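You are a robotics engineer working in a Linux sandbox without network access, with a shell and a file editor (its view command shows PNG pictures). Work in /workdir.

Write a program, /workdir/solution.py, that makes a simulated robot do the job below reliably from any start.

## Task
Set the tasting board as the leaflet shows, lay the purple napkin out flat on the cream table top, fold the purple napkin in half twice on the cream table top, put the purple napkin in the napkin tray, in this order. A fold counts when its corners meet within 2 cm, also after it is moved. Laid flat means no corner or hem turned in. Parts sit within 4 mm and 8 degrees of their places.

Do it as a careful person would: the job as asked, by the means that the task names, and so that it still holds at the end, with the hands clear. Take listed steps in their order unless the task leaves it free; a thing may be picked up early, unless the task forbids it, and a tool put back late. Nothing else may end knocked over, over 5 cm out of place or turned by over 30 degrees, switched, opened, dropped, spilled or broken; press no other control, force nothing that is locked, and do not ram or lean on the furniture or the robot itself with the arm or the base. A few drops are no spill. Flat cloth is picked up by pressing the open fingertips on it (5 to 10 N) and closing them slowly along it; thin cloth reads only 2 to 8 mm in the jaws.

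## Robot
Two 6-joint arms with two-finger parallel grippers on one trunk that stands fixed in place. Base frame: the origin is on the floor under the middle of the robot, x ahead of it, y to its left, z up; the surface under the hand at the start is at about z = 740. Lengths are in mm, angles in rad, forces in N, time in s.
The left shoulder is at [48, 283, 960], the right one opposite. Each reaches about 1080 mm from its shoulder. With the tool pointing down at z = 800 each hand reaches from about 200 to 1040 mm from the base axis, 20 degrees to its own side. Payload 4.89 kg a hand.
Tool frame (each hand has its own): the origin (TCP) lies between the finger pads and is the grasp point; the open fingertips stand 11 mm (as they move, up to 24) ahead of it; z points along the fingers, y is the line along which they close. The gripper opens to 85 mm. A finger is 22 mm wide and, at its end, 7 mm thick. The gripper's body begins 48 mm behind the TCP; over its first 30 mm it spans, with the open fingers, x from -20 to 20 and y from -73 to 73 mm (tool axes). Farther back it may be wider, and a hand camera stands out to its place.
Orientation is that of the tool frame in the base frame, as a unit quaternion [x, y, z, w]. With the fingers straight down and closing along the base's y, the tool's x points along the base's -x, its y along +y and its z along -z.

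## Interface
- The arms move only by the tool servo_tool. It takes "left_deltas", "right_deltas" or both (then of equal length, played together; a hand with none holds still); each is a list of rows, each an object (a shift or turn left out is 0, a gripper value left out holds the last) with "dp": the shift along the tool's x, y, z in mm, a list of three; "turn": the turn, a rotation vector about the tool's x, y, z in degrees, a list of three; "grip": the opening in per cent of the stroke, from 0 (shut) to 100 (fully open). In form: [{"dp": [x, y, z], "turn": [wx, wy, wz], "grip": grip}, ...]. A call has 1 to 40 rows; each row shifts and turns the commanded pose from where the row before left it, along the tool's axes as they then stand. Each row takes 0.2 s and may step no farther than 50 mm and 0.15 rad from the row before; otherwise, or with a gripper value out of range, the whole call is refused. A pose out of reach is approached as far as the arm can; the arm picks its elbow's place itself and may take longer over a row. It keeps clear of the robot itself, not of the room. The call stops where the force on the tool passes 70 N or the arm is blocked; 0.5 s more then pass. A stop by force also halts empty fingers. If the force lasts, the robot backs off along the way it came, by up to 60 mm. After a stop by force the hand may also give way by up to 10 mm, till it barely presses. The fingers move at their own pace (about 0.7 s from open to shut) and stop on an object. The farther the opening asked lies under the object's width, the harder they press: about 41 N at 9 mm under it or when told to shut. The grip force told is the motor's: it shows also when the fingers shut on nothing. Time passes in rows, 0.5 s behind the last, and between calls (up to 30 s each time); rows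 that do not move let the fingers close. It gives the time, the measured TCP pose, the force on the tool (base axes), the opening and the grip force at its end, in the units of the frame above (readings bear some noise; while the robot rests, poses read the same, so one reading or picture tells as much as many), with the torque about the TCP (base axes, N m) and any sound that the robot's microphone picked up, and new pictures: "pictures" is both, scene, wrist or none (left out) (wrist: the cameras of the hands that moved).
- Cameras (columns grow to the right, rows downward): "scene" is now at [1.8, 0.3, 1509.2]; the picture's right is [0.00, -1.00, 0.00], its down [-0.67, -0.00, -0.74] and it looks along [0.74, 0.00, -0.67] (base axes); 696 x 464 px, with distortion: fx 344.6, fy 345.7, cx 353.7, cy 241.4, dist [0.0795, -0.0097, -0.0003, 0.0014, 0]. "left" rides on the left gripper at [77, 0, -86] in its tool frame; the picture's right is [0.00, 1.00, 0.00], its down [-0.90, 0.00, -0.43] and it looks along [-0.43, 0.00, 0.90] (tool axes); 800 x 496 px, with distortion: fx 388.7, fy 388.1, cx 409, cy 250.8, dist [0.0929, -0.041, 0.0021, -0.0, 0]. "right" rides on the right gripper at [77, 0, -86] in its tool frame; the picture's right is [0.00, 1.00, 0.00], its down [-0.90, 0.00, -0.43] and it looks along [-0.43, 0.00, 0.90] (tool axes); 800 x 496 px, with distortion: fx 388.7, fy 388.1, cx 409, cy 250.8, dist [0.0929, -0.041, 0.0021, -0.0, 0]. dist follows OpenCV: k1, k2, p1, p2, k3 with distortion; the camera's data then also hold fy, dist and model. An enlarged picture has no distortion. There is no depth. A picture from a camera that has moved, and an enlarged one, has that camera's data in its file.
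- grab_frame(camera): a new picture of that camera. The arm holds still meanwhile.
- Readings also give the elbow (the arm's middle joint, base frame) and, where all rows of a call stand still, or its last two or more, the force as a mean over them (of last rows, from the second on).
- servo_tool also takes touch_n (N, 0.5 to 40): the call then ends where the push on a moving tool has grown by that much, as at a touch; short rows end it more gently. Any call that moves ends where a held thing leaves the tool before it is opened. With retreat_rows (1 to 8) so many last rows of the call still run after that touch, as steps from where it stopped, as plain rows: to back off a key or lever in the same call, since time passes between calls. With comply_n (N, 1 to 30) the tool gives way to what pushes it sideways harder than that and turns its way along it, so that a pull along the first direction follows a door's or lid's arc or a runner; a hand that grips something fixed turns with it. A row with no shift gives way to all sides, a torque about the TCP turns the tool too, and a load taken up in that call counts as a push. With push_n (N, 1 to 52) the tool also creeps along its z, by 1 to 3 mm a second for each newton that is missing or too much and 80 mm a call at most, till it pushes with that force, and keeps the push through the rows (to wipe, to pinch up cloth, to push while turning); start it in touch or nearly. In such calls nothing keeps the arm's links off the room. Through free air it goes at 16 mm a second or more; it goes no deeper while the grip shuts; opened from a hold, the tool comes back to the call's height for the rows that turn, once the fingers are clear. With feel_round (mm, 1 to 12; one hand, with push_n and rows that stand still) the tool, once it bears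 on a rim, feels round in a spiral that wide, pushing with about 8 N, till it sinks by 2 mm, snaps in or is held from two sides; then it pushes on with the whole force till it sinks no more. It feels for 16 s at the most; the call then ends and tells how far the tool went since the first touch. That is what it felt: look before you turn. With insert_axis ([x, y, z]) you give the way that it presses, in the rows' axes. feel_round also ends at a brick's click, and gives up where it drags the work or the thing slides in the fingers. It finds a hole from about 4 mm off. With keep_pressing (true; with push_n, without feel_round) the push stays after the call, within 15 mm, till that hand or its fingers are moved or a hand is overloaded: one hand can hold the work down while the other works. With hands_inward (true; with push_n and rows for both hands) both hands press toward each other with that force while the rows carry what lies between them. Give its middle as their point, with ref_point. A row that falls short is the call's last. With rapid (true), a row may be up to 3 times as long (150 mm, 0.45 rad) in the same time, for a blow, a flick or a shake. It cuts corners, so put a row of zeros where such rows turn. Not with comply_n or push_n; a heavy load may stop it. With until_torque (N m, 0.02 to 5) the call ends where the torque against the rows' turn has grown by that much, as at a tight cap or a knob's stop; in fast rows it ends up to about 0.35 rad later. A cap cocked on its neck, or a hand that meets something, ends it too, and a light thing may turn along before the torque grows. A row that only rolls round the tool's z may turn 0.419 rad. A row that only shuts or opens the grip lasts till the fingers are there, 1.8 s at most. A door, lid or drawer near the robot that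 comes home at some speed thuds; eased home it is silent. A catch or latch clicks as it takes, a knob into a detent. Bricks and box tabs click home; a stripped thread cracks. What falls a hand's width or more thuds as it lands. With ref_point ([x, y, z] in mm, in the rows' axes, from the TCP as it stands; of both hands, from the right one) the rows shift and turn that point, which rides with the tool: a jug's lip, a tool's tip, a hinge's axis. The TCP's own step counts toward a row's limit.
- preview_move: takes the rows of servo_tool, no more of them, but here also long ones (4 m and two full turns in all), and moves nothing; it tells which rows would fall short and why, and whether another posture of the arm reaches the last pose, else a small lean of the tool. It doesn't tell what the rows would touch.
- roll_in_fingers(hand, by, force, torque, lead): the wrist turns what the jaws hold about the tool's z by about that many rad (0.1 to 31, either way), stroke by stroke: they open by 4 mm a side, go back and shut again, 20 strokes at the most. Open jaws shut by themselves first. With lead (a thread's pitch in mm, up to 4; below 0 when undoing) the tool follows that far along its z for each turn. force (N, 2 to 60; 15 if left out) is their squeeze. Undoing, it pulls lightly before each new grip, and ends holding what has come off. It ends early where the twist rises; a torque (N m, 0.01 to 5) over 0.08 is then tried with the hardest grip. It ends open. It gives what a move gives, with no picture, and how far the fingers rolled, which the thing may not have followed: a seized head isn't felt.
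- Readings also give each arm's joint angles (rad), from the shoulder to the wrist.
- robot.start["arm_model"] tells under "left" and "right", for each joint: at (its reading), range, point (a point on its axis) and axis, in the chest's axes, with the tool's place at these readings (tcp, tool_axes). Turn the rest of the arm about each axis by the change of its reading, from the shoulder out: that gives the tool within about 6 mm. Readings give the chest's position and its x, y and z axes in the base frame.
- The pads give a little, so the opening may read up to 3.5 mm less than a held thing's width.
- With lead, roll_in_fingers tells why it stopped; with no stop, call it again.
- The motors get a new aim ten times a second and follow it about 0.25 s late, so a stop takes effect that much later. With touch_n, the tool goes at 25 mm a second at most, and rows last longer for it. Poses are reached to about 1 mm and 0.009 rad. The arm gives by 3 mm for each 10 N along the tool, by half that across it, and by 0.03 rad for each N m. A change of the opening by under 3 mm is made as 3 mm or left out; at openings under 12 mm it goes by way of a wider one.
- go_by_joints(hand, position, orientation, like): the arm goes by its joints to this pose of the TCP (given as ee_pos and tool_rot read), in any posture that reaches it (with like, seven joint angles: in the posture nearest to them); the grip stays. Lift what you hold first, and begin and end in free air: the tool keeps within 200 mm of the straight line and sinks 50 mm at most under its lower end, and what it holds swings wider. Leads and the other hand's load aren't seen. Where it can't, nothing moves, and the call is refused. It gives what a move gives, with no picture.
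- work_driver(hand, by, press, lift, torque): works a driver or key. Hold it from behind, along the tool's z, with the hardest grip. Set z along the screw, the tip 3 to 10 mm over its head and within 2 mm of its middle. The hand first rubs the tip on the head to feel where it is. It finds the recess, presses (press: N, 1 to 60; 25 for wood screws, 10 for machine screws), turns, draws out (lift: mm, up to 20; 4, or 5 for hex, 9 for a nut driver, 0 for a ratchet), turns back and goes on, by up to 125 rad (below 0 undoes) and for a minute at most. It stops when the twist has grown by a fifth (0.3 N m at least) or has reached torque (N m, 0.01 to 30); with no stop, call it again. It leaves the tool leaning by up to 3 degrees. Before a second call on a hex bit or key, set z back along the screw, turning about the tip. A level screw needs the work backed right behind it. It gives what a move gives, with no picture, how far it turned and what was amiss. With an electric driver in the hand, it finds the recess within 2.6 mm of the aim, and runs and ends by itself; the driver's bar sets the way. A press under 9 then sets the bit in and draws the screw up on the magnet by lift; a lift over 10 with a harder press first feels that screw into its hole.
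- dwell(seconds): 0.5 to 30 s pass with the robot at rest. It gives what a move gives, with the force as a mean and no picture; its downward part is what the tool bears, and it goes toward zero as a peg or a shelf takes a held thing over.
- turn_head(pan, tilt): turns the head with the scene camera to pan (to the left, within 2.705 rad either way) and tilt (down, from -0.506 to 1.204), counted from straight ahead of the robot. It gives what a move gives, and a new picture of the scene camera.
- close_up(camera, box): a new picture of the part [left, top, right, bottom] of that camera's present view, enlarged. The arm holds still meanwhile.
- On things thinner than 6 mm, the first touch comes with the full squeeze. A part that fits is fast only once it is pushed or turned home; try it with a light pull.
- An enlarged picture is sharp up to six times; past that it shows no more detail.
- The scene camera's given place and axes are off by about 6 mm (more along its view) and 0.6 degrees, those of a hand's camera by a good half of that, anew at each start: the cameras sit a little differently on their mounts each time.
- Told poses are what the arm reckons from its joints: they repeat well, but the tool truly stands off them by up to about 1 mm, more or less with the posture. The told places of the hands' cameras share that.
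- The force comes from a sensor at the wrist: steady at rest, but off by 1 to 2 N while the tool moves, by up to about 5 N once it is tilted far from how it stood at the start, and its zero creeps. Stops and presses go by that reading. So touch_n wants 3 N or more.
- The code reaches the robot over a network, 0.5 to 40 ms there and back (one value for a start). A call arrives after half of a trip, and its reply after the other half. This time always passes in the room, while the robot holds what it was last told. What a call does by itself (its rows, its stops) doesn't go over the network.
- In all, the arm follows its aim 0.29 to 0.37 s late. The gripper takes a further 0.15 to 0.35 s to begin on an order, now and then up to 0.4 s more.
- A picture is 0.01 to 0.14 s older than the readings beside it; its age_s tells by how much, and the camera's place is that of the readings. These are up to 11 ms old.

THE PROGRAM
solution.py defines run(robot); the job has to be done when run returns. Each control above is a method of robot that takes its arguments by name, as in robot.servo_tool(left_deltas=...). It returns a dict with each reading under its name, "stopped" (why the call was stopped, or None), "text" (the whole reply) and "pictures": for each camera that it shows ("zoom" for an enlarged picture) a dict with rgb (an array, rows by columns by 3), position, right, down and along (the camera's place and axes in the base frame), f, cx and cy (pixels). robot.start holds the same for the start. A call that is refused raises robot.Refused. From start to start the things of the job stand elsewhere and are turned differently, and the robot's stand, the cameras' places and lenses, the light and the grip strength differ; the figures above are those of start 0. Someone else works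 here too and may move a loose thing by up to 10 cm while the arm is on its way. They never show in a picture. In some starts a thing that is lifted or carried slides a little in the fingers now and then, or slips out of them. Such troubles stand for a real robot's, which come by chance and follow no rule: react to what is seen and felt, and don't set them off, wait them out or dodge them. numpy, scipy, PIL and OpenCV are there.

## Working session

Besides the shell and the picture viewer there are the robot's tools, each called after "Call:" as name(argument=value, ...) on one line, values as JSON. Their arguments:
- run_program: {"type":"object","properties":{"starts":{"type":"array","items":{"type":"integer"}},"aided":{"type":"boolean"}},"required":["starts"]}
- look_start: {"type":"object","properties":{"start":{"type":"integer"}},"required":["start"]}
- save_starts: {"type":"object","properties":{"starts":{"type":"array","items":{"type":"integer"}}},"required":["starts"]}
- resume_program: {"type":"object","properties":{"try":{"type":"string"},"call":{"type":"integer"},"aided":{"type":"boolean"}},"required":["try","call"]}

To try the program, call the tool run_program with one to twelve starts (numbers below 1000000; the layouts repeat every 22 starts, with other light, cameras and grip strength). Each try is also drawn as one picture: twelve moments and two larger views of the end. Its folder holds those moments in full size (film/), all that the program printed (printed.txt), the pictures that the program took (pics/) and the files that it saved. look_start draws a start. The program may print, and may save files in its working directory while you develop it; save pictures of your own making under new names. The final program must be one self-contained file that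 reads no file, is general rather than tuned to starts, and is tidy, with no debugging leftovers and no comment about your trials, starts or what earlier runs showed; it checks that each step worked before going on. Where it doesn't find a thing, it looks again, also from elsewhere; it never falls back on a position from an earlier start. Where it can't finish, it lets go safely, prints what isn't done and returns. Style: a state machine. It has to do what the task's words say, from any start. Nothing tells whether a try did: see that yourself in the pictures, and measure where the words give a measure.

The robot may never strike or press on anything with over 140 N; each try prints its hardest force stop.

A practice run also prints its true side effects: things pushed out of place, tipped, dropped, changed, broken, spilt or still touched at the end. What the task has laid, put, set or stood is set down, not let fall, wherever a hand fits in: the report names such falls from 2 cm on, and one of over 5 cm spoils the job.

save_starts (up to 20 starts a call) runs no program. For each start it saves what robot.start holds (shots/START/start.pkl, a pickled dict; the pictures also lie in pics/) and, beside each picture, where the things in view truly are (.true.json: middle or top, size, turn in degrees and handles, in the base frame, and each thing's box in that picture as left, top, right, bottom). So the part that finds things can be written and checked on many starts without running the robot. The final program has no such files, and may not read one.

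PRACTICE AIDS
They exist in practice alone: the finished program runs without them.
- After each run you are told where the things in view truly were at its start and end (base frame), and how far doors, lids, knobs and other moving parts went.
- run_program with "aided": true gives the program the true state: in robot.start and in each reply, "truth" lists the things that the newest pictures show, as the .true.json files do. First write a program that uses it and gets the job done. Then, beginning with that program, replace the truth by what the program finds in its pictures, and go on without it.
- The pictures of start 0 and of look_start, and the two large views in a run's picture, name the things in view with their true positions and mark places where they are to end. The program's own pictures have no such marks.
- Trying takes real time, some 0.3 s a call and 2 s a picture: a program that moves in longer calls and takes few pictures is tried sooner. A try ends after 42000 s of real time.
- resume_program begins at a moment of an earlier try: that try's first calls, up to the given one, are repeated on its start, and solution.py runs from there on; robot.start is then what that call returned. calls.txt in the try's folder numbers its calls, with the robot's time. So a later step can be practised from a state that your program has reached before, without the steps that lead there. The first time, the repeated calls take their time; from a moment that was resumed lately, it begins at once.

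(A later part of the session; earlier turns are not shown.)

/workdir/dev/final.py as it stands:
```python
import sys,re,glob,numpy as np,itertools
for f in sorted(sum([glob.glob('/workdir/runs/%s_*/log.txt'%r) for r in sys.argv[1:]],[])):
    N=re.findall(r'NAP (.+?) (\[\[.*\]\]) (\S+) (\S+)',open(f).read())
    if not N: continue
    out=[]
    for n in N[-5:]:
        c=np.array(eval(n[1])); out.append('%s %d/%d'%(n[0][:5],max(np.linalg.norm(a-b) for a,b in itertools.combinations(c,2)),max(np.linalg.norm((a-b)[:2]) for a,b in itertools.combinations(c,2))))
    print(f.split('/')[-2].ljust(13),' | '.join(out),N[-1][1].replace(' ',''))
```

```bash
cd /workdir; python3 dev/final.py 030; cat runs/030_start331/log.txt | cut -c1-230
```

```text
030_start191  look 8/8 | look 13/7 | scoop 13/8 | in tr 15/13 | look 8/8 [[816,264,747],[819,268,746],[818,269,746],[824,264,749]]
030_start300  look 13/10 | look 16/5 | scoop 17/13 | in tr 16/15 | look 12/9 [[768,320,747],[766,324,747],[765,324,746],[771,317,754]]
030_start314  look 5/5 | look 9/8 | scoop 15/5 | in tr 19/13 | look 5/5 [[700,190,749],[702,193,746],[699,191,746],[698,190,748]]
030_start319  look 8/7 | look 11/10 | scoop 16/5 | in tr 21/17 | look 8/6 [[894,533,747],[891,530,751],[895,531,752],[897,528,746]]
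030_start336  look 10/8 | look 18/4 | scoop 18/10 | in tr 19/17 | look 11/9 [[699,189,750],[699,193,747],[700,191,746],[708,190,754]]
030_start342  look 9/8 | look 13/5 | scoop 15/10 | in tr 17/16 | look 11/9 [[827,198,748],[825,199,747],[825,198,746],[834,202,752]]
030_start353  look 15/5 | look 13/5 | scoop 11/7 | in tr 14/13 | look 12/11 [[800,344,747],[801,351,746],[802,347,746],[806,341,751]]
030_start357  look 9/8 | look 14/4 | scoop 13/9 | in tr 12/12 | look 9/8 [[798,235,747],[796,236,747],[796,235,746],[803,239,750]]
030_start364  look 6/6 | look 14/6 | scoop 14/10 | in tr 12/12 | look 9/9 [[822,199,746],[821,206,746],[826,203,746],[827,199,749]]
030_start368  look 9/7 | look 15/5 | scoop 16/9 | in tr 17/15 | look 10/7 [[747,381,747],[754,383,753],[754,384,754],[752,381,746]]
030_start370  look 7/6 | look 12/5 | scoop 19/10 | in tr 37/33 | look 9/8 [[672,158,747],[670,160,746],[672,161,746],[678,161,751]]
STATE survey
 #1 t2.1 w7 r[560.1, -469.2, 1023.5] F[0.6, -0.3, -0.2] w85.2 g0 
 #2 t5.1 w15 l[659.2, 470.4, 1054.0] F[0.1, -0.4, -0.6] w85.2 g0 
 #3 t6.0 w22 l[659.2, 470.3, 1053.9] F[-0.3, -0.2, -0.4] w85.2 g0 pictures 
 #4 t8.0 w30 l[780.1, 399.8, 1053.4] F[-1.1, 0.0, -0.4] w85.2 g0 
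 #5 t8.9 w35 l[779.9, 400.0, 1053.5] F[-0.8, -0.2, -0.2] w85.2 g0 pictures 
 #6 t11.3 w42 l[799.7, 169.6, 1054.1] F[-0.3, 0.1, -0.5] w85.2 g0 
 #7 t12.2 w47 l[799.7, 170.0, 1054.2] F[-0.3, 0.0, -0.4] w85.2 g0 pictures 
 #8 t14.1 w54 l[669.4, 90.6, 1054.1] F[-0.6, -0.5, 0.5] w85.2 g0 
 #9 t15.0 w59 l[669.6, 90.7, 1054.1] F[-0.5, -0.5, 0.3] w85.2 g0 pictures 
mount left [ 3.9 -0.7 -2.9]
 #10 t18.4 w71 l[558.3, 469.5, 1024.8] F[-0.2, -0.4, -0.8] w85.2 g0 
 #11 t20.1 w77 r[659.8, -470.4, 1054.4] F[-0.8, 0.1, 0.1] w85.2 g0 
 #12 t21.0 w81 r[659.7, -470.6, 1054.5] F[-0.8, 0.1, 0.3] w85.2 g0 pictures 
 #13 t22.9 w87 r[780.5, -400.5, 1053.6] F[-0.1, -0.3, 0.3] w85.2 g0 
 #14 t23.8 w91 r[780.3, -400.8, 1053.7] F[-0.4, -0.4, 0.4] w85.2 g0 pictures 
 #15 t26.3 w99 r[799.7, -169.1, 1054.6] F[-0.2, 0.0, -0.6] w85.2 g0 
 #16 t27.2 w104 r[799.7, -169.5, 1054.7] F[-0.2, 0.1, -0.5] w85.2 g0 pictures 
 #17 t29.1 w109 r[669.9, -90.5, 1053.6] F[-0.5, 0.5, -1.4] w85.2 g0 
 #18 t30.0 w115 r[670.0, -90.6, 1053.6] F[-0.1, 0.3, -1.4] w85.2 g0 pictures 
mount right [1.9 0.4 0.5]
trayscore 1.4262896
boardscore 1.2678277
board Fit(pose=array([1027.9,  -22.7,  105.4]), support=np.float64(0.922173274596182), count=np.int64(2724)) [1027.9  -22.7  105.4]
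holder Fit(pose=array([ 883.4, -351.6,  -90.9]), support=np.float64(0.9029957203994294), count=np.int64(701))
signscore green 0.71
signscore blue 0.86
signscore yellow 0.78
signscore red 0.73
cupscore green 0.5778823
cup Fit(pose=array([ 668.4, -424.4,    0. ]), support=np.float64(0.9357142857142857), count=np.int64(140))
cupscore blue 0.5385069
cup Fit(pose=array([ 646.7, -237.6,    0. ]), support=np.float64(1.0), count=np.int64(158))
cupscore yellow 0.56083316
cup Fit(pose=array([ 864.2, -125.5,    0. ]), support=np.float64(0.862453531598513), count=np.int64(269))
cupscore red 0.3807295
cup Fit(pose=array([ 661.3, -343. ,    0. ]), support=np.float64(0.9923076923076923), count=np.int64(130))
STATE read_leaflet
 #19 t35.4 w133 r[561.1, -470.6, 1023.6] F[-0.2, -0.4, -0.1] w85.2 g0 
 #20 grab_frame scene
 #21 close_up scene
 #22 close_up scene
margins (np.float64(0.4566800731020244), np.float64(0.2884025436883424))
leaflet (['red', 'green', 'blue', 'yellow'], ['red', 'green', 'blue', 'yellow'])
STATE next_on_board
STATE clear_place
STATE fetch_board
carry None 84.0 [1027.9  -22.7  105.4] [ 752. -494.   80.]
STATE slide_board
slide (Hold(hand='right', web=-75.0, tilt=-38), array([1027.9,  -22.7,  105.4]), array([1007.9,  -82.7,  105.4]))
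 #23 t43.0 w165 r[1014.6, -93.3, 893.4] F[-0.8, 0.7, -1.1] w85.2 g0 
 #24 t44.9 w174 r[1014.6, -93.2, 893.4] F[-0.8, 0.9, -1.2] w85.2 g0 pictures 
board Fit(pose=array([1030.2,  -20.9,  105.5,   -2.2]), support=np.float64(0.9056603773584906), count=np.int64(477)) [1027.4  -21.8  105.5]
 #25 t46.5 w181 r[1050.9, -92.4, 804.0] F[-1.6, 0.5, -1.0] w66.5 g0 
 #26 t48.2 w187 r[1051.0, -92.9, 781.8] F[-1.2, -0.3, 2.7] w66.5 g0 touch_n 
 #27 t50.9 w200 r[1051.9, -92.4, 787.1] F[-1.3, 0.4, 0.9] w0.0 g26 stopped in row 1 (right hand): the held thing left the tool; the comma
 #28 t52.6 w206 r[1051.7, -92.2, 786.9] F[-1.3, -0.2, -0.7] w66.5 g0 
 #29 t53.7 w210 r[1051.9, -92.1, 811.7] F[-1.0, 0.2, -1.0] w66.5 g0 
STATE survey
 #30 t58.0 w228 r[560.1, -469.7, 1024.9] F[-0.1, -0.4, -0.7] w66.5 g0 
 #31 t59.7 w232 l[659.6, 469.8, 1053.8] F[-1.5, -0.2, 0.9] w85.2 g0 
 #32 t60.6 w238 l[659.7, 469.8, 1053.8] F[-1.5, 0.1, 0.8] w85.2 g0 pictures 
 #33 t62.6 w244 l[780.1, 399.8, 1053.2] F[-0.9, 0.4, -0.5] w85.2 g0 
 #34 t63.6 w249 l[780.0, 400.1, 1053.3] F[-1.0, 0.3, 0.0] w85.2 g0 pictures 
 #35 t65.9 w255 l[799.4, 169.1, 1055.2] F[-0.1, -0.3, 0.3] w85.2 g0 
 #36 t66.8 w260 l[799.2, 169.7, 1055.2] F[-0.3, -0.5, 0.3] w85.2 g0 pictures 
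 #37 t68.7 w267 l[670.1, 90.1, 1053.6] F[-0.8, 0.9, -0.2] w85.2 g0 
 #38 t69.6 w271 l[670.2, 90.1, 1053.6] F[-0.9, 0.5, -0.3] w85.2 g0 pictures 
mount left [ 4.2 -0.7 -2.8]
 #39 t73.0 w283 l[558.0, 469.5, 1024.3] F[-0.3, -0.1, -0.5] w85.2 g0 
 #40 t75.1 w292 r[660.2, -470.5, 1053.9] F[-0.1, -0.2, -0.2] w85.2 g0 
 #41 t76.0 w297 r[660.1, -470.7, 1054.0] F[-0.3, -0.3, -0.8] w85.2 g0 pictures 
 #42 t77.9 w302 r[780.0, -399.6, 1052.9] F[0.0, -0.6, -0.7] w85.2 g0 
 #43 t78.8 w306 r[779.9, -399.7, 1052.8] F[0.1, -0.8, -0.6] w85.2 g0 pictures 
 #44 t81.3 w315 r[800.5, -169.9, 1054.9] F[0.2, -0.2, -0.9] w85.2 g0 
 #45 t82.2 w320 r[800.4, -170.0, 1054.9] F[0.5, -0.2, -0.8] w85.2 g0 pictures 
 #46 t84.1 w326 r[670.5, -90.0, 1054.6] F[0.6, -0.6, 0.0] w85.2 g0 
 #47 t85.0 w331 r[670.7, -90.1, 1054.6] F[0.3, -0.5, 0.0] w85.2 g0 pictures 
mount right [1.5 0.3 0.4]
trayscore 1.4261842
boardscore 1.2005988
board Fit(pose=array([1063.7,  -72.1,  105.5]), support=np.float64(0.8752988047808765), count=np.int64(2510)) [1063.7  -72.1  105.5]
holder Fit(pose=array([ 883.3, -351.6,  -91. ]), support=np.float64(0.9209039548022598), count=np.int64(708))
signscore green 0.89
signscore blue 0.86
signscore yellow 0.84
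signscore red 0.96
cupscore green 0.5505891
cup Fit(pose=array([ 668.7, -423.9,    0. ]), support=np.float64(0.9214285714285714), count=np.int64(140))
cupscore blue 0.53388864
cup Fit(pose=array([ 646.8, -237.2,    0. ]), support=np.float64(1.0), count=np.int64(157))
cupscore yellow 0.55873805
cup Fit(pose=array([ 864.9, -125.2,    0. ]), support=np.float64(0.837037037037037), count=np.int64(270))
cupscore red 0.35400704
cup Fit(pose=array([ 661. , -342.6,    0. ]), support=np.float64(0.9846153846153847), count=np.int64(130))
STATE next_on_board
STATE clear_place
STATE fetch_board
carry None 84.0 [1063.7  -72.1  105.5] [ 752. -494.   80.]
STATE slide_board
slide None
 #48 t95.3 w367 r[559.5, -469.6, 1024.1] F[-0.1, -0.1, -0.7] w85.2 g0 
END 366.97
```

```bash
cd /workdir; cat src/e_plan.py; sed -n 1,330p src/f_job.py
```

```text
# ------------------------------------------------------------------ planning the board's way

WEBS = {0.0: 66, 75.0: 66, -75.0: 66, 141.0: 50, -141.0: 50}      # walls beside the wells: opening to take them
WEB_DIP = 8.5
TILTS = (0, 10, -10, 20, -20, 30, -30, 38, -38, 45, -45)
Hold = namedtuple("Hold", "hand web tilt")


def board_hands(way, hold, lift=0.0):
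    """The hand's poses along the board's way: on a wall, leaning across it, its lowest corner dipped in a well."""
    tilt = np.radians(max(abs(hold.tilt), 1e-3))
    ahead, behind = min(WEB_DIP / np.tan(tilt), 22 * np.cos(tilt)), WEB_DIP * np.tan(tilt)
    across = WELL_LINE + np.sign(hold.tilt) * (11 * np.cos(tilt) - (ahead - behind) / 2)
    yaw = nearest(way[0][2] + 90, 0)
    return [hand_pose(placed((hold.web, across), board), BOARD_TOP - WEB_DIP + 11 * np.sin(tilt) + lift,
                      yaw + board[2] - way[0][2], hold.tilt * along(board[2] + 90)) for board in way]


def board_way(start, end, count=10):
    return np.linspace(start, np.r_[end[:2], nearest(end[2], start[2])], count)


def strain(way, hold, blocks, lift=0.0):
    """By how much the hand lacks reach or room to lead the board along the way; negative if it has both."""
    poses = board_hands(way, hold)
    lack = 3 + max(overreach(hold.hand, pose.at(z=pose.tip[2] + max(lift, 25))) for pose in poses)
    if lack > 0:
        return lack
    low = np.vstack([hand_points(pose, WEBS[hold.web]) for pose in ([poses[0], poses[-1]] if lift else poses)])
    return max(lack, 6 - clearance(low, blocks))


def board_room(board, blocks, table):
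    """Least distances of the board from the blocks and from the table's edges."""
    outline = placed(traced(rectangle(BOARD_SIZE), 10), board)
    inside = min(gap(block.pose[:2], board, BOARD_SIZE) - block.radius for block in blocks)
    return np.array([min(clearance(raised(outline, TABLE), blocks), inside), -gap(outline, table, TABLE_SIZE).max()])


def plan_slide(board, blocks, table, holds, carry):
    """A hold and a straight way that slide the board to where a carrying hold gets at it best."""
    def cost(pose):
        return (max(min(strain([pose], hold, blocks, 90) for hold in carry), -10)
                + 0.04 * length(pose[:2] - board[:2]) + 0.15 * abs(pose[2] - board[2]))

    margins = np.minimum(board_room(board, blocks, table) - 3, (22, 14))
    ends = [board + step for step in product(range(-140, 121, 20), range(-240, 81, 20), range(-50, 51, 10))]
    ends = [end for end in ends if (board_room(end, blocks, table) > margins).all()]
    holds = [hold for hold in holds if strain([board], hold, blocks) < 0]
    costs = np.array([cost(end) for end in ends])
    for index in np.argsort(costs)[:(costs < max(cost(board) - 3, 0)).sum()]:
        way = board_way(board, ends[index])
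        if length(way[-1] - board) > 0 and all((board_room(pose, blocks, table) > margins).all() for pose in way):
            for hold in holds:
                if strain(way, hold, blocks) < 0:
                    return hold, way
    return None


# ------------------------------------------------------------------ planning how to stand a fallen sign up

PINCH_PLAY = 11.0                         # the fingers come down so much wider than the sign


class Pinch(namedtuple("Pinch", "closing pointing place")):
    """A grip on two opposite sides of a sign, in the sign's own axes."""

    @property
    def width(self):
        return abs(self.closing @ [*SIGN_SIZE, SIGN_HEIGHT])

    def on(self, sign):
        """The right hand's pose. On edges, the lowest corners of its fingertips reach just past the sign's lower face."""
        camera = unit(np.cross(self.closing, self.pointing))
        tip = self.place + [0, 0 if self.closing[1] else 11 * abs(camera[1]) - 5, 0]
        axes = np.array([camera, self.closing, np.cross(camera, self.closing)]) @ sign.axes
        return pose_of("right", sign.centre + tip @ sign.axes, Rotation.from_matrix(axes.T))

    def room(self, sign, blocks):
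        """By how much the hand keeps off things and within its reach and its wrist's range."""
        pose = self.on(sign)
        points = hand_points(pose, self.width + PINCH_PLAY)
        return min(clearance(points, blocks), points[-len(CAMERA_POINTS):, 2].min() - TABLE - 15, 50 - length(pose.lean),
                   -overreach("right", pose.at(z=pose.tip[2] + 60)),
                   150 - abs(pose.yaw - heading(pose.tip[:2] - SHOULDERS["right"])))


RAISING_PINCH = Pinch(np.array([1, 0, 0]), np.array([0, -1, -1]), 15 * UP)


def flat_and_upright(place, way):
    """A sign that lies on the table with its top end pointing that way, and the same sign stood up."""
    top = raised(along(way), 0)
    return (Sign(raised(place, TABLE + SIGN_SIZE[1] / 2), np.array([np.cross(UP, top), UP, top])),
            Sign(raised(place, TABLE + SIGN_HEIGHT / 2), np.array([np.cross(UP, top), -top, UP])))


def edge_pinches(sign):
    """Grips by which a sign can be laid flat, each with its drawback and the Sign with its upper face counted as such."""
    for flip, edges, way, share in product((1, -1), (0, 2), (1, -1), (0, 0.3, -0.3)):
        start = sign._replace(axes=sign.axes * [[flip], [flip], [1]])
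        if start.axes[1, 2] > -0.1 and abs(start.axes[edges, 2]) < 0.75:
            place = share * np.eye(3)[2 - edges] * [*SIGN_SIZE, SIGN_HEIGHT]
            yield (3 + 3 * abs(share) + 8 * abs(start.axes[edges, 2]) + edges / 2,
                   Pinch(way * np.eye(3)[edges], -start.axes[:, 2] - [0, 1, 0], place), start)


def face_pinches(sign):
    """The same for grips by which a sign that stands on its foot or on a long side can be set upright."""
    pointing = -unit(sign.axes[:, 2] * [1, 0, 1] + UP)
    if abs(sign.axes[1, 2]) < 0.3 and sign.axes[2, 2] > -0.3:
        for way, back in product((1, -1), (0, 7, 14)):
            yield back / 7, Pinch(way * np.eye(3)[1], pointing, -back * pointing), sign


def plan_raising(sign, blocks, spots):
    """The moves, each a Pinch with the Sign before and after, that stand a sign up on one of the spots."""
    felt = [block._replace(top=block.top - 9) for block in blocks]
    takes = sorted([*face_pinches(sign), *edge_pinches(sign)], key=lambda take: take[0] - min(take[1].room(take[2], felt), 6))
    for (_, pinch, start), spot, turn in product(takes[:6], spots, (90, -90, 50, -50, 0, 180)):
        flat, upright = flat_and_upright(spot, heading(spot - SHOULDERS["right"]) + turn)
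        moves = [(pinch, start, upright)] if pinch.closing[1] else [(pinch, start, flat), (RAISING_PINCH, flat, upright)]
        ends = [(grip, after) for grip, _, after in moves] + [(grip, before) for grip, before, _ in moves[1:]]
        if all(grip.room(pose, blocks) > 4 for grip, pose in ends):
            return moves
    raise Stuck("there is no room to stand a fallen sign up")


# ------------------------------------------------------------------ the job

def found(things):
    return {name: pose for name, pose in things.items() if pose is not None}


class Scene:
    """What is known of the things on the table, and the ways of looking for them."""

    SURVEY = ((660, 470, 0), (780, 400, 0), (800, 170, 0), (670, 90, 0))      # x, y to the own side, yaw

    def __init__(self, arms):
        self.arms = arms
        self.table = self.board = self.holder = self.tray = self.heap = None
        self.front = self.lane = None             # x of the table's edge, y of the napkin's work place
        self.cups, self.signs = {}, {}            # loose ones that stand, by colour
        self.strays = {}                          # rough places of signs that have left the holder
        self.set_cups, self.set_signs = {}, {}    # colours on the board, by seat

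    def look_round(self, hand, shift=0.0):
        shots = []
        self.arms.park(other(hand))
        for x, y, yaw in self.SURVEY:
            pose = hand_pose((x + 0.3 * shift, SIDE[hand] * y + shift), TABLE + 290, yaw + 0.4 * shift)
            self.arms.travel({hand: within_reach(hand, pose)}, grip=STROKE)
            picture = self.arms.picture(hand)
            shots.append((picture, self.arms.pose(hand).rotation))
        error = mount_error([View(picture) for picture, _ in shots], self.arms.reading[hand + "_ee_pos"],
                            shots[-1][1], self.arms.width(hand))
        log("mount", hand, error) #DBG
        if error is not None:
            self.arms.mount[hand] = error
        return [View(picture, rotation.apply(self.arms.mount[hand])) for picture, rotation in shots]

    def survey(self):
        """Look at the whole table and find everything that is not set yet."""
        for shift in (0, -50, 50):
            views = self.look_round("left", shift) + self.look_round("right", shift)
            missing = self.take_stock(views)
            if not missing:
                return
        raise Stuck("not found: " + ", ".join(missing))

    def take_stock(self, views):
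        if self.table is None:
            self.table = find_table(views)
        self.tray = find_tray(views, self.table)
        self.heap = GRID[table_chart(views, "purple", TABLE + 15, self.table) > 0]
        self.board = find_board(views, self.table, self.holder)
        self.holder = find_holder(views, self.table, self.board)
        things = {"tray": self.tray, "board": self.board, "sign holder": self.holder}
        wanted = [colour for colour in COLOURS if colour not in self.set_signs.values()]
        if self.holder is not None:
            self.signs = found({colour: find_sign(views, colour, self.holder) for colour in wanted if colour not in self.strays})
        self.hide_signs(views)
        self.cups = {}
        for colour in COLOURS:
            if colour not in self.set_cups.values():
                things[colour + " cup"] = place = find_cup(views, colour, self.table, self.cups.values())
                self.cups.update(found({colour: place}))
        self.hide_cups(views)
        self.strays = found({colour: find_patch(views, colour, self.table) for colour in wanted if colour not in self.signs})
        things.update({colour + " sign": self.signs.get(colour, self.strays.get(colour)) for colour in wanted})
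        return [name for name, pose in things.items() if pose is None] + ["napkin"] * (len(self.heap) < 100)

    def seat(self, seat, line):
        return np.r_[placed((seat, line), self.board), self.board[2]]

    def hide_signs(self, views):
        shapes = [placed(sign_shape(pose[3]), pose) for pose in self.signs.values()]
        if self.board is not None:
            shapes += [placed(sign_shape(BOARD_TOP - SEAT_DEPTH), self.seat(seat, SLOT_LINE)) for seat in self.set_signs]
        for view, shape in product(views, shapes):
            view.hide(shape)

    def hide_cups(self, views):
        shapes = [placed(cup_shape(), np.r_[place, 0]) for place in self.cups.values()]
        if self.board is not None:
            shapes += [placed(cup_shape(BOARD_TOP - SEAT_DEPTH), self.seat(seat, WELL_LINE)) for seat in self.set_cups]
        for view, shape in product(views, shapes):
            view.hide(shape)

    def blocks(self, *without):
        """The things that stand on the table, as obstacles."""
        foot = BOARD_TOP - SEAT_DEPTH
        blocks = {"tray": Block(self.tray, TRAY_SIZE, 0, TRAY_TOP), "board": Block(self.board, BOARD_SIZE, 0, BOARD_TOP),
                  "holder": Block(self.holder, HOLDER_SIZE, 0, TABLE + 16)}
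        for colour, place in self.cups.items():
            blocks[colour + " cup"] = Block(np.r_[place, 0], (0, 0), CUP_RADIUS, TABLE + CUP_HEIGHT + 2)
        for colour, pose in self.signs.items():
            blocks[colour + " sign"] = Block(pose, SIGN_SIZE, 0, pose[3] + SIGN_HEIGHT)
        for colour, place in self.strays.items():
            blocks[colour + " sign"] = Block(np.r_[place, 0], (0, 0), 30, TABLE + SIGN_HEIGHT)
        for seat, colour in self.set_cups.items():
            blocks[colour + " cup"] = Block(self.seat(seat, WELL_LINE), (0, 0), CUP_RADIUS, foot + CUP_HEIGHT + 2)
        for seat, colour in self.set_signs.items():
            blocks[colour + " sign"] = Block(self.seat(seat, SLOT_LINE), SIGN_SIZE, 0, foot + SIGN_HEIGHT)
        if len(self.heap):
            centre, size, yaw = cv2.minAreaRect(np.float32(self.heap))
            blocks["napkin"] = Block(np.r_[centre, yaw], size, 0, TABLE + 66)
        return [block for name, block in blocks.items() if name not in without]

    def height_over(self, points, margin, *without):
        """Height of the tallest thing within the margin of these points."""
        return max([TABLE] + [block.top for block in self.blocks(*without)
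                              if gap(points, block.pose, block.size).min() - block.radius < margin])

    def free_spots(self, near, room, blocks):
        """Places on the table that the right hand reaches, best first: with so much room round them, and near."""
        spots = GRID[::3, ::3].reshape(-1, 2)
        free = np.min([gap(spots, block.pose, block.size) - block.radius for block in blocks]
                      + [10 - gap(spots, self.table, TABLE_SIZE)], 0)
        cost = length(spots - near) - 12 * np.minimum(free, room) + 20 * np.maximum(length(spots - SHOULDERS["right"]) - 830, 0)
        return spots[np.argsort(cost)]

    def see_board(self, hand):
        """Look at the board again from where the hand is; tells whether it was where expected."""
        views = [self.arms.look(hand)]
        self.hide_signs(views)
        self.hide_cups(views)
        board = fit_board(views, self.board)
        if board is None:
            return False
        shift, self.board = length(board[:2] - self.board[:2]), board
        return shift < 12

    def search_board(self):
        """Look for the board from higher up, past what the right hand holds."""
        views = []
        for shift in ((0, 0), (70, 130), (70, -130)):
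            self.arms.travel({"right": within_reach("right", hand_pose(self.board[:2] + shift, TABLE + 250))}, step=28)
            views.append(self.arms.look("right"))
            views[-1].hide(prism(circle(32), -32, 45) + self.arms.pose("right").tip)
        board = find_board(views, self.table, self.holder)
        if board is None:
            raise Stuck("the board is not found")
        self.board = board

    def missing_parts(self):
        """Look down on the board; gives the seats whose sign, and those whose cup, is not seen in its place."""
        foot = BOARD_TOP - SEAT_DEPTH
        for _ in range(3):
            above = hand_pose(self.board[:2] - [30, 0], TABLE + 200, nearest(self.board[2] + 90, 0))
            self.arms.travel({"right": within_reach("right", above)}, grip=STROKE)
            if self.see_board("right"):
                break
            self.search_board()
        view = self.arms.look("right")
        tops = ((self.set_signs, SLOT_LINE, raised(traced(rectangle((34, 1)), 2), foot + SIGN_HEIGHT)),
                (self.set_cups, WELL_LINE, cup_rim(foot)))
        log("CHECK", [[round(float(view.shows(colour, placed(top, self.seat(seat, line)), 4)),2) for seat, colour in parts.items()] for parts, line, top in tops]) #DBG
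        return [[seat for seat, colour in parts.items() if view.shows(colour, placed(top, self.seat(seat, line)), 4) < 0.6]
                for parts, line, top in tops]

    def see_holder(self, hand):
        views = [self.arms.look(hand)]
        holder = fit_holder(views, self.holder)
        if holder is None:
            holder = find_holder(views, self.table, self.board)
        if holder is not None:
            self.holder = holder
        return holder is not None

    def see_sign(self, hand, colour):
        views = [self.arms.look(hand)]
        holder = fit_holder(views, self.holder)
        pose = None if holder is None else find_sign(views, colour, holder)
        if pose is not None:
            self.holder, self.signs[colour] = holder, pose
        return pose is not None

    def see_stray(self, colour):
        """Look at a stray sign from three sides; gives the Sign, or None."""
        views = []
        for shift in ((45, 120), (-90, 0), (45, -120)):
            place = np.maximum(self.strays[colour] + shift, self.table[:2] - np.array(TABLE_SIZE) / 2)
            self.arms.travel({"right": within_reach("right", hand_pose(place, FREE_HEIGHT))}, grip=STROKE)
            views.append(self.arms.look("right"))
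        self.hide_signs(views)
        self.hide_cups(views)
        return fit_stray(views, colour, self.strays[colour])

    def see_cup(self, hand, colour):
        views = [self.arms.look(hand)]
        self.hide_signs(views)
        place = find_cup(views, colour, self.table, [place for name, place in self.cups.items() if name != colour])
        if place is None:
            return False
        shift, self.cups[colour] = length(place - self.cups[colour]), place
        return shift < 15

    def see_front(self):
        """Find the table's front edge from close by."""
        guess = self.table[0] - TABLE_SIZE[0] / 2
        for y in self.lane + np.array([0, 150, -150]):
            self.arms.travel({"left": hand_pose((guess + 85, y), TABLE + 95)}, grip=STROKE)
            self.front = table_front(self.arms.look("left"), guess, y)
            log("FRONT", self.front) #DBG
            if self.front is not None:
                return
        raise Stuck("the table's edge is not found")

    def see_napkin(self, around=None, z=TABLE + 2):
        """Look straight down on the napkin; gives its whole outline."""
        around = np.array([self.front + NAPKIN / 2, self.lane]) if around is None else around
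        self.arms.park("right")
        for _ in range(4):
            above = within_reach("left", hand_pose(around - [60, 0], TABLE + 360))
            self.arms.travel({"left": above}, TABLE + 200, grip=STROKE)
            view = self.arms.look("left")
            outline = cloth_outline(view, around, z)
            debug_napkin(outline) #DBG
            if outline is None:
                self.survey()
                around = self.heap.mean(0)
            elif in_full_view(view, outline[outline[:, 0] > self.front + 15], z):
                seen = table_front(view, self.front, around[1])
                return outline + [0 if seen is None else self.front - seen, 0]
            else:
                around = np.maximum(outline.mean(0) + [40, 0], [self.front + NAPKIN / 2, -np.inf])
        raise Stuck("the napkin is not in full view")

    def see_drag(self, hand, expected):
        """How far the far edge of the cloth under a hand lies beyond the expected x."""
        seen = far_edge(self.arms.look(hand), self.arms.pose(hand).tip, SIDE[hand])
        return 0.0 if seen is None else seen - expected

    def see_tray(self, hand):
        view = self.arms.look(hand)
        view.hidden |= cv2.dilate(np.uint8(view.mask("purple")), np.ones((9, 9)))
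        tray = find_tray([view], self.table)
        if tray is not None:
            self.tray = tray
        return tray is not None


class BoardWork:
    """The states that set the tasting board. Each returns the next state."""

    HOLDS = sorted((Hold(*parts) for parts in product(HANDS[::-1], WEBS, TILTS)),
                   key=lambda hold: abs(hold.tilt) + 0.2 * abs(hold.web))

    def survey(self):
        self.count("look over the table", 30)
        self.scene.survey()
        return self.next_on_board if self.orders else self.read_leaflet

    def read_leaflet(self):
        self.arms.park(*HANDS)
        back = self.scene.table[0] + TABLE_SIZE[0] / 2 + 70
        for shift in (0, 250, -250, 500, -500):
            wide = View(self.arms.picture("scene"))
            y = self.scene.table[1] + shift
            region = wide.pixels([[back, y + 260, TABLE + 330], [back, y - 260, TABLE + 20]])
            view = self.arms.enlarged("scene", wide, region, 0)
            corners = find_plan(view)
            if corners is not None:
                view = self.arms.enlarged("scene", wide, wide.pixels(view.origin + 1e3 * view.rays(corners)), 25)
                corners = find_plan(view)
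            self.orders = None if corners is None else read_plan(view, corners)
            log("leaflet", self.orders) #DBG
            if self.orders:
                return self.next_on_board
        raise Stuck("the leaflet cannot be read")

    def next_on_board(self):
        scene = self.scene
        if not scene.set_signs and not self.board_at_hand():
            return self.clear_place
        if len(scene.set_signs) < len(SEATS):
            return self.look_at_sign
        return self.set_cup if len(scene.set_cups) < len(SEATS) else self.check_board

    # -- bringing the board to the front right, where the hand reaches it and the napkin has room

    def board_at_hand(self):
        board, table = self.scene.board, self.scene.table
        return board[0] < table[0] - 80 and board[1] < table[1] - 400

    def board_place(self):
        """The place for the board, and the cups that stand in its way."""
        scene, options = self.scene, []
        fixed = scene.blocks("board", *(colour + " cup" for colour in COLOURS))
        for x, y, yaw in product(range(-218, -99, 10), range(-500, -429, 10), range(-110, -69, 10)):
            pose = np.array([scene.table[0] + x, scene.table[1] + y, yaw])
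            if gap(placed(rectangle(BOARD_SIZE), pose), scene.table, TABLE_SIZE).max() < -19:
                cups = [colour for colour, place in scene.cups.items() if gap(place, pose, BOARD_SIZE) < CUP_RADIUS + 24]
                room = min(clearance(raised(placed(traced(rectangle(BOARD_SIZE), 15), pose), TABLE), fixed), 35)
                options.append((100 * len(cups) - 20 * room + 0.5 * y + 0.1 * x + abs(yaw + 90), pose, cups))
        return min(options, key=lambda option: option[0])[1:]

    def clear_place(self):
        scene = self.scene
        place, cups = self.board_place()
        if not cups:
            return self.fetch_board
        self.count("make room for the board", 10)
        colour = cups[0]
        spot = scene.free_spots(scene.cups[colour], 66, scene.blocks(colour + " cup") + [Block(place, BOARD_SIZE, 0, BOARD_TOP)])[0]
        held = self.take_cup(colour)
        if held is None:
            return self.survey
        target = held.at(spot)
        if not self.carry(target, CUP_HEIGHT - self.CUP_DIP, 45, colour + " cup"):
            return self.lost
        self.lower(target, 22)
        self.let_go(62, 35)
        scene.cups[colour] = spot
        return self.clear_place

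    def take_board(self, hold):
        """Look at the board from close by and grip it; tells whether the hand holds it."""
        arms, scene, hand = self.arms, self.scene, hold.hand
        arms.park(other(hand))
        grip, = board_hands([scene.board], hold)
        above = hand_pose(grip.tip[:2] - [40, 0], grip.tip[2] + 110, grip.yaw)
        arms.travel({hand: within_reach(hand, above)}, grip=STROKE)
        if not scene.see_board(hand):
            return False
        grip, = board_hands([scene.board], hold)
        arms.move(hand, within_reach(hand, grip.at(z=FREE_HEIGHT)), grip.at(z=grip.tip[2] + 25), grip=WEBS[hold.web])
        arms.settle(hand, grip.at(z=grip.tip[2] + 25))
        if arms.move(hand, grip, touch_n=8):
            arms.grip(hand, 0)
            if arms.holds(hand, *((12, 23) if abs(hold.web) > 100 else (26, 42))):
                return True
        self.let_go(WEBS[hold.web], 25, hand)
        self.failed_holds.append((hold, scene.board))
```

```bash
cd /workdir; sed -n 330,640p src/f_job.py; cat dev/t_plan.py
```

```text
        self.failed_holds.append((hold, scene.board))
        return False

    def usable_holds(self):
        """The holds that have not failed where the board now lies, and those of them that can carry it."""
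        failed = [hold for hold, board in self.failed_holds if length(board - self.scene.board) < 12]
        holds = [hold for hold in self.HOLDS if hold not in failed]
        return holds, [hold for hold in holds if hold.hand == "right" and hold.web == 0 and abs(hold.tilt) <= 30]

    def fetch_board(self):
        self.count("bring the board within reach", 14)
        scene = self.scene
        way = board_way(scene.board, self.board_place()[0])
        swept = np.vstack([placed(traced(rectangle(BOARD_SIZE), 20), pose) for pose in board_way(way[0], way[-1], 25)])
        lift = scene.height_over(swept, 15, "board") - TABLE + 16
        hold = next((hold for hold in self.usable_holds()[1] if strain(way, hold, scene.blocks("board"), lift) < 0), None)
        log("carry", hold, lift, way[0], way[-1]) #DBG
        if hold is None:
            return self.slide_board
        if not self.take_board(hold):
            return self.survey
        path = board_hands(board_way(scene.board, way[-1]), hold, lift)
        if not (self.lead(path[:1], 8) and self.lead(path, 25)):
            return self.lost
        self.lower(path[-1].at(z=path[-1].tip[2] - lift), 15)
        self.let_go(WEBS[hold.web], 25)
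        scene.board = way[-1]
        self.arms.travel({"right": hand_pose(scene.board[:2], TABLE + 190)}, grip=STROKE)
        return self.next_on_board if scene.see_board("right") else self.survey

    def slide_board(self):
        scene = self.scene
        plan = plan_slide(scene.board, scene.blocks("board"), scene.table, *self.usable_holds())
        log("slide", plan and (plan[0], plan[1][0], plan[1][-1])) #DBG
        if plan is None:
            raise Stuck("the board is out of reach")
        hold, way = plan
        if not self.take_board(hold):
            return self.survey
        self.arms.move(hold.hand, *board_hands(board_way(scene.board, way[-1]), hold), step=14)
        self.let_go(WEBS[hold.web], 25, hold.hand)
        scene.board = way[-1]
        above = hand_pose(scene.board[:2] - [120, 0], TABLE + 170)
        self.arms.travel({hold.hand: within_reach(hold.hand, above)}, grip=STROKE)
        return self.fetch_board if scene.see_board(hold.hand) else self.survey

    # -- what the right hand does with signs and cups

    CUP_DIP, SIGN_DIP = 26.0, 42.0        # how far the fingertips reach down beside them
    CUP_WIDTH = (2 * CUP_RADIUS - 4.5, 2 * CUP_RADIUS + 3)

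    def carry(self, target, hanging, margin, name):
        """Take what the hand holds to above the target, no higher than the things on the way ask for."""
        now = self.arms.pose("right")
        poses = [now.toward(target, share) for share in np.linspace(0, 1, int(length(target.tip - now.tip) / 25) + 2)]
        tops = np.array([self.scene.height_over(pose.tip[None], margin + 25, name) for pose in poses])
        heights = np.maximum.accumulate(np.maximum(tops + hanging + np.where(tops > TABLE, 24, 12), now.tip[2]))
        path = [within_reach("right", pose.at(z=z)) for pose, z in zip(poses, heights)]
        return self.lead(path[:1], 10) and self.lead(path, 28)

    def lead(self, path, step):
        """Move what the right hand holds; tells whether it is still held."""
        width = self.arms.width("right")
        return self.arms.move("right", *path, step=step) and self.arms.holds("right", width - 3, width + 3)

    def lower(self, pose, above, force=4, step=2.5):
        """Go down to the pose, the last part by touch; tells how far above it the hand stopped."""
        start = pose.at(z=min(pose.tip[2] + above, self.arms.pose("right").tip[2]))
        self.arms.move("right", start, step=15)
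        self.arms.settle("right", start, 0.4)
        self.arms.move("right", pose.at(z=pose.tip[2] - 4), step=step, touch_n=force)
        return self.arms.pose("right").tip[2] - pose.tip[2]

    def sink(self, seated, nudges):
        """Let the held part down at the pose, then at small shifts from it, until it sinks into its seat."""
        for nudge in nudges:
            short = self.lower(seated.at(seated.tip[:2] + turned(nudge, seated.yaw)), SEAT_DEPTH + 3, step=1.5)
            log("SINK", nudge, short, self.arms.pose("right").tip[:2] - seated.tip[:2]) #DBG
            if short < 3:
                return True
            if not self.lead([self.arms.pose("right").at(z=seated.tip[2] + SEAT_DEPTH + 3)], 5):
                break
        return False

    def feel_top(self, beside):
        """Touch the board's top with the held part, which may have slid in the fingers, and rise a little.

        Gives the hand's height at which the part is seated.
        """
        self.lower(beside.at(z=beside.tip[2] + SEAT_DEPTH), 24)
        z = self.arms.pose("right").tip[2]
        log("TOP", z - beside.tip[2] - SEAT_DEPTH) #DBG
        self.arms.move("right", beside.at(z=z + 3), step=4)
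        return z - SEAT_DEPTH

    def over_seat(self, seated, hanging, margin, name):
        """Carry the held part to its seat, wherever the board now is; seated() gives the hand's pose there."""
        for _ in range(3):
            if not self.carry(seated(), hanging, margin, name):
                return False
            if self.scene.see_board("right"):
                return True
            self.scene.search_board()
        raise Stuck("the board cannot be made out")

    def let_go(self, opening, rise, hand="right"):
        self.arms.grip(hand, opening)
        now = self.arms.pose(hand)
        self.arms.move(hand, now.at(z=now.tip[2] + rise), step=15)

    def set_down(self, hand):
        """Lower whatever the hand still holds until it touches, and let go."""
        arms = self.arms
        if arms.holds(hand, 0.8, STROKE):
            arms.move(hand, arms.pose(hand).at(z=TABLE + 6), touch_n=5)
        self.let_go(np.clip(arms.width(hand) + 20, 50, STROKE), 40, hand)

    def lost(self):
        """Something has left its place in the fingers: free them and look over the table again."""
        self.set_down("right")
        return self.survey

    def best_grip(self, place, z, yaws, opening, name):
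        """The most upright grip with one of these yaws that the arm reaches and the fingers have room for."""
        blocks, options = self.scene.blocks(name), []
        for yaw, tilt in product(yaws, (0, 6, -6, 12, -12, 18, -18, 25, -25)):
            pose = hand_pose(place, z, yaw, tilt * along(yaw))
            if overreach("right", pose.at(z=z + 35)) < -2:
                room = clearance(hand_points(pose, opening), blocks)
                options.append((abs(tilt) + 0.03 * abs(yaw) - 4 * min(room, 12), pose))
        if not options:
            raise Stuck("the " + name + " is out of reach")
        return min(options, key=lambda option: option[0])[1]

    def take_cup(self, colour):
        """Look at a cup from above and grip it; gives the hand's pose, or None."""
        arms, scene = self.arms, self.scene
        arms.park("left")
        z = TABLE + CUP_HEIGHT - self.CUP_DIP
        grip = self.best_grip(scene.cups[colour], z, range(-90, 91, 10), 66, colour + " cup")
        arms.travel({"right": within_reach("right", grip.at(z=FREE_HEIGHT))}, grip=STROKE)
        if not scene.see_cup("right", colour):
            return None
        grip = grip.at(scene.cups[colour])
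        arms.move("right", grip.at(z=z + 30), grip=66, step=25)
        arms.settle("right", grip.at(z=z + 30))
        if arms.move("right", grip, touch_n=5):
            arms.grip("right", 2 * CUP_RADIUS - 6.5)
            if arms.holds("right", *self.CUP_WIDTH):
                return grip
        self.let_go(66, 35)
        return None

    def next_sign(self):
        """The seat and colour of the sign to set now. One that could not be made out waits for the others."""
        return min((pair for pair in zip(SEATS, self.orders[0]) if pair[0] not in self.scene.set_signs),
                   key=lambda pair: self.tries[pair[1]])

    def look_at_sign(self):
        self.count("set the signs", 30)
        scene, (_, colour) = self.scene, self.next_sign()
        self.arms.park("left")
        if colour in scene.strays:
            return self.recover_sign
        sign = scene.signs[colour]
        facing = hand_pose(sign[:2] - turned((0, 25), sign[2]), FREE_HEIGHT, sign[2] + 90)
        self.arms.travel({"right": within_reach("right", facing)}, grip=STROKE)
        return self.set_sign if scene.see_sign("right", colour) else self.survey

    def recover_sign(self):
        """A stray sign that stands free is taken as it is. Any other is first stood up on the table."""
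        scene, (_, colour) = self.scene, self.next_sign()
        name, sign = colour + " sign", scene.see_stray(colour)
        debug_stray(sign) #DBG
        if sign is None:
            self.tries[colour] += 1
            return self.survey
        pose = np.r_[sign.centre[:2], nearest(heading(sign.axes[0]), -90), sign.centre[2] - SIGN_HEIGHT / 2 + 2]
        if sign.axes[2, 2] > 0.97 and scene.height_over(placed(rectangle((22, 36)), pose), 3, name) < pose[3] + 12:
            scene.signs[colour] = pose
            return self.set_sign
        blocks = scene.blocks(name)
        for pinch, before, after in plan_raising(sign, blocks, scene.free_spots(pose[:2], 80, blocks)[:400:2]):
            log("PINCH", pinch, pinch.on(before), pinch.on(after)) #DBG
            if not self.shift_sign(pinch.on(before), pinch.on(after), pinch.width, name):
                return self.lost
            scene.strays[colour] = after.centre[:2]
        return self.look_at_sign

    def shift_sign(self, start, end, width, name):
        """Pinch a sign at one pose and set it down at the other; tells whether it stayed in the fingers."""
        arms = self.arms
        arms.travel({"right": start.at(z=start.tip[2] + 30)}, grip=width + PINCH_PLAY)
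        if self.lower(start.at(z=start.tip[2] + 2), 14) > -3.5:
            arms.servo({"right": [{"dp": [0, 0, -2]}]})
        arms.grip("right", 0)
        if not (arms.holds("right", width - 4, width + 3) and self.carry(end, SIGN_HEIGHT, 45, name)):
            return False
        self.lower(end.at(z=end.tip[2] - 4), 20)
        self.let_go(width + PINCH_PLAY + 4, 40)
        return True

    def set_sign(self):
        arms, scene, (seat, colour) = self.arms, self.scene, self.next_sign()
        sign = scene.signs.pop(colour)
        scene.strays[colour] = sign[:2]
        turn = wrap(scene.board[2] - sign[2])
        yaws = [yaw for yaw in (sign[2], sign[2] + 180) if abs(nearest(yaw + turn, 0, 360)) < 150]
        grip = self.best_grip(sign[:2], sign[3] + SIGN_HEIGHT - self.SIGN_DIP, yaws, 24, colour + " sign")
        above = grip.at(z=grip.tip[2] + self.SIGN_DIP + 7)
        arms.move("right", within_reach("right", grip.at(z=FREE_HEIGHT)), above, grip=24)
        arms.settle("right", above)
        if arms.move("right", grip, touch_n=5):
            arms.settle("right", grip)
            arms.grip("right", 0)
        if not arms.holds("right", 1, 7):
            return self.lost

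        def in_slot(aside=0.0):
            slot = scene.seat(seat, SLOT_LINE - aside)
            turn = wrap(slot[2] - sign[2])
            yaw = nearest(grip.yaw + turn, 0, 360)
            return hand_pose(slot[:2] + aside * along(yaw), BOARD_TOP - SEAT_DEPTH + SIGN_HEIGHT - self.SIGN_DIP,
                             yaw, turned(grip.lean, turn))

        if not (self.lead([grip.at(z=grip.tip[2] + 14)], 5)
                and self.over_seat(in_slot, SIGN_HEIGHT - self.SIGN_DIP, 30, colour + " sign")
                and self.insert_sign(seat, in_slot(8.0))):
            return self.lost
        self.let_go(24, self.SIGN_DIP + 10)
        del scene.strays[colour]
        scene.set_signs[seat] = colour
        return self.look_at_sign if len(scene.set_signs) < len(SEATS) else self.check_board

    def insert_sign(self, seat, beside):
        """Hold the sign beside its slot, see the way from there and sink it in; False if it is lost."""
        arms, scene = self.arms, self.scene
        for nudges in (((0, 0), (0, 0.7), (0, -0.7)), ((0, 0), (0.9, 0), (-0.9, 0)), ((0, 0), (0, 1.4), (0, -1.4))):
            z = self.feel_top(beside)
            view, tip = arms.look("right"), arms.pose("right").tip
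            way = way_to_slot(view, scene.seat(seat, SLOT_LINE), raised(tip, BOARD_TOP + tip[2] - z - SEAT_DEPTH))
            if arms.holds("right", 1, 7) and self.sink(beside.at(tip[:2] + way, z), nudges):
                return True
            if not arms.holds("right", 1, 7):
                return False
        raise Stuck("a sign does not go into its slot")

    def set_cup(self):
        self.count("set the cups", 12)
        scene = self.scene
        seat, colour = next(pair for pair in zip(SEATS, self.orders[1]) if pair[0] not in scene.set_cups)
        grip = self.take_cup(colour)
        if grip is None:
            return self.survey
        del scene.cups[colour]

        def in_well():
            well = scene.seat(seat, WELL_LINE)
            yaw = nearest(well[2] + 90, 0)
            return hand_pose(well[:2], grip.tip[2] + BOARD_TOP - SEAT_DEPTH - TABLE, yaw, turned(grip.lean, yaw - grip.yaw))

        if not (self.over_seat(in_well, CUP_HEIGHT - self.CUP_DIP, 45, colour + " cup") and self.insert_cup(in_well())):
            return self.lost
        self.let_go(60, self.CUP_DIP + 15)
        scene.set_cups[seat] = colour
        return self.next_on_board

    def insert_cup(self, seated):
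        """Let the cup down into its well, feeling for it if it meets the rim; False if it is lost."""
        short = self.lower(seated, SEAT_DEPTH + 22, step=3)
        log("CUP short", short) #DBG
        if short < 3:
            return True
        if not self.lead([seated.at(z=seated.tip[2] + short + SEAT_DEPTH + 3)], 5):
            return False
        z = self.feel_top(seated.at(seated.tip[:2] + turned((0, 7), seated.yaw)))
        nudges = [(0, 0), *(1.5 * along(np.arange(90, 450, 60))), *(2.8 * along(np.arange(0, 360, 45)))]
        if self.sink(seated.at(z=z), nudges) or not self.arms.holds("right", *self.CUP_WIDTH):
            return self.arms.holds("right", *self.CUP_WIDTH)
        raise Stuck("a cup does not go into its well")

    def straighten_sign(self, seat):
        """Shut the fingers on the top of a sign that may lean in its slot."""
        slot = self.scene.seat(seat, SLOT_LINE)
        grip = hand_pose(slot[:2], BOARD_TOP - SEAT_DEPTH + SIGN_HEIGHT - 16, nearest(slot[2], -80))
        above = grip.at(z=grip.tip[2] + 25)
        self.arms.travel({"right": above}, grip=32)
        self.arms.settle("right", above, 0.4)
        if self.arms.move("right", grip, touch_n=4):
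            self.arms.grip("right", 0)
        self.let_go(24, 30)

    def check_board(self):
        """See that what has been set so far is in its place."""
        scene = self.scene
        signs, cups = scene.missing_parts()
        if signs:
            for seat in signs:
                self.straighten_sign(seat)
            signs, cups = scene.missing_parts()
        if signs or cups:
            self.count("set the board", 5)
            for parts, seats in ((scene.set_signs, signs), (scene.set_cups, cups)):
                for seat in seats:
                    del parts[seat]
            return self.survey
        if len(scene.set_cups) < len(SEATS):
            return self.set_cup
        self.done.add(SET)
        scene.survey()
        return self.make_room
import sys,os,pickle,time
def log(*a): pass
src=''.join(open('/workdir/src/'+f).read() for f in sorted(os.listdir('/workdir/src')))
exec(src.replace("TILTS, (0, 180))","TILTS, %s)"%os.environ.get("CAM","(0, 180)")))
np.set_printoptions(precision=1,suppress=True,linewidth=200)
import layouts
class R: start=None
def make(i):
    T=layouts.truth(i); P=lambda n:[np.r_[t.get('centre',t.get('top'))[:2],t['yaw']].astype(float) for t in T if t['name']==n and ('centre' in t or 'top' in t)]
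    job=Job(R); s=job.scene
    tb=[t for t in T if 'table' in t['name']][0]; c=tb.get('centre',tb.get('top')); s.table=np.array([c[0],c[1],0.])
    s.tray=P('napkin tray')[0]; s.holder=(P('sign holder')+[np.mean(P('name sign'),0)])[0]; s.board=P('tasting board')[0]
    s.cups=dict(zip(COLOURS,[p[:2] for p in P('tasting cup')])); s.signs=dict(zip(COLOURS,[np.r_[p,HOLDER_FLOOR] for p in P('name sign')]))
    s.heap=np.array([t for t in T if 'corners' in t][0]['corners'],float)[:,:2]
    return job
def trial(job,rng):
    s=job.scene; out=[]
    for k in range(5):
        way=board_way(s.board,job.board_place()[0])
        hold=next((h for h in job.usable_holds()[1] if strain(way,h,s.blocks('board'),84)<0),None)
        if hold: return True,out+[tuple(hold)[2:]]
        t=time.time(); plan=plan_slide(s.board,s.blocks('board'),s.table,*job.usable_holds())
        if plan is None: return False,out
        out.append((tuple(plan[0]),(plan[1][-1]-s.board).round().tolist(),round(time.time()-t)))
        s.board=plan[1][-1]+rng.normal(0,1.5,3)
    return False,out
if __name__=='__main__':
    rng=np.random.default_rng(int(sys.argv[1])); N=int(sys.argv[2])
    for i in range(20):
        for j in range(N):
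            job=make(i); s=job.scene; b0=s.board.copy()
            while j or int(sys.argv[1]):
                s.board=b0+np.r_[along(rng.uniform(0,360))*rng.uniform(50,100),0]
                if (board_room(s.board,s.blocks('board'),s.table)>[5,5]).all(): break
            b=s.board.copy(); ok,out=trial(job,rng); print(i,b,'ok' if ok else 'FAIL',out,flush=True)
```

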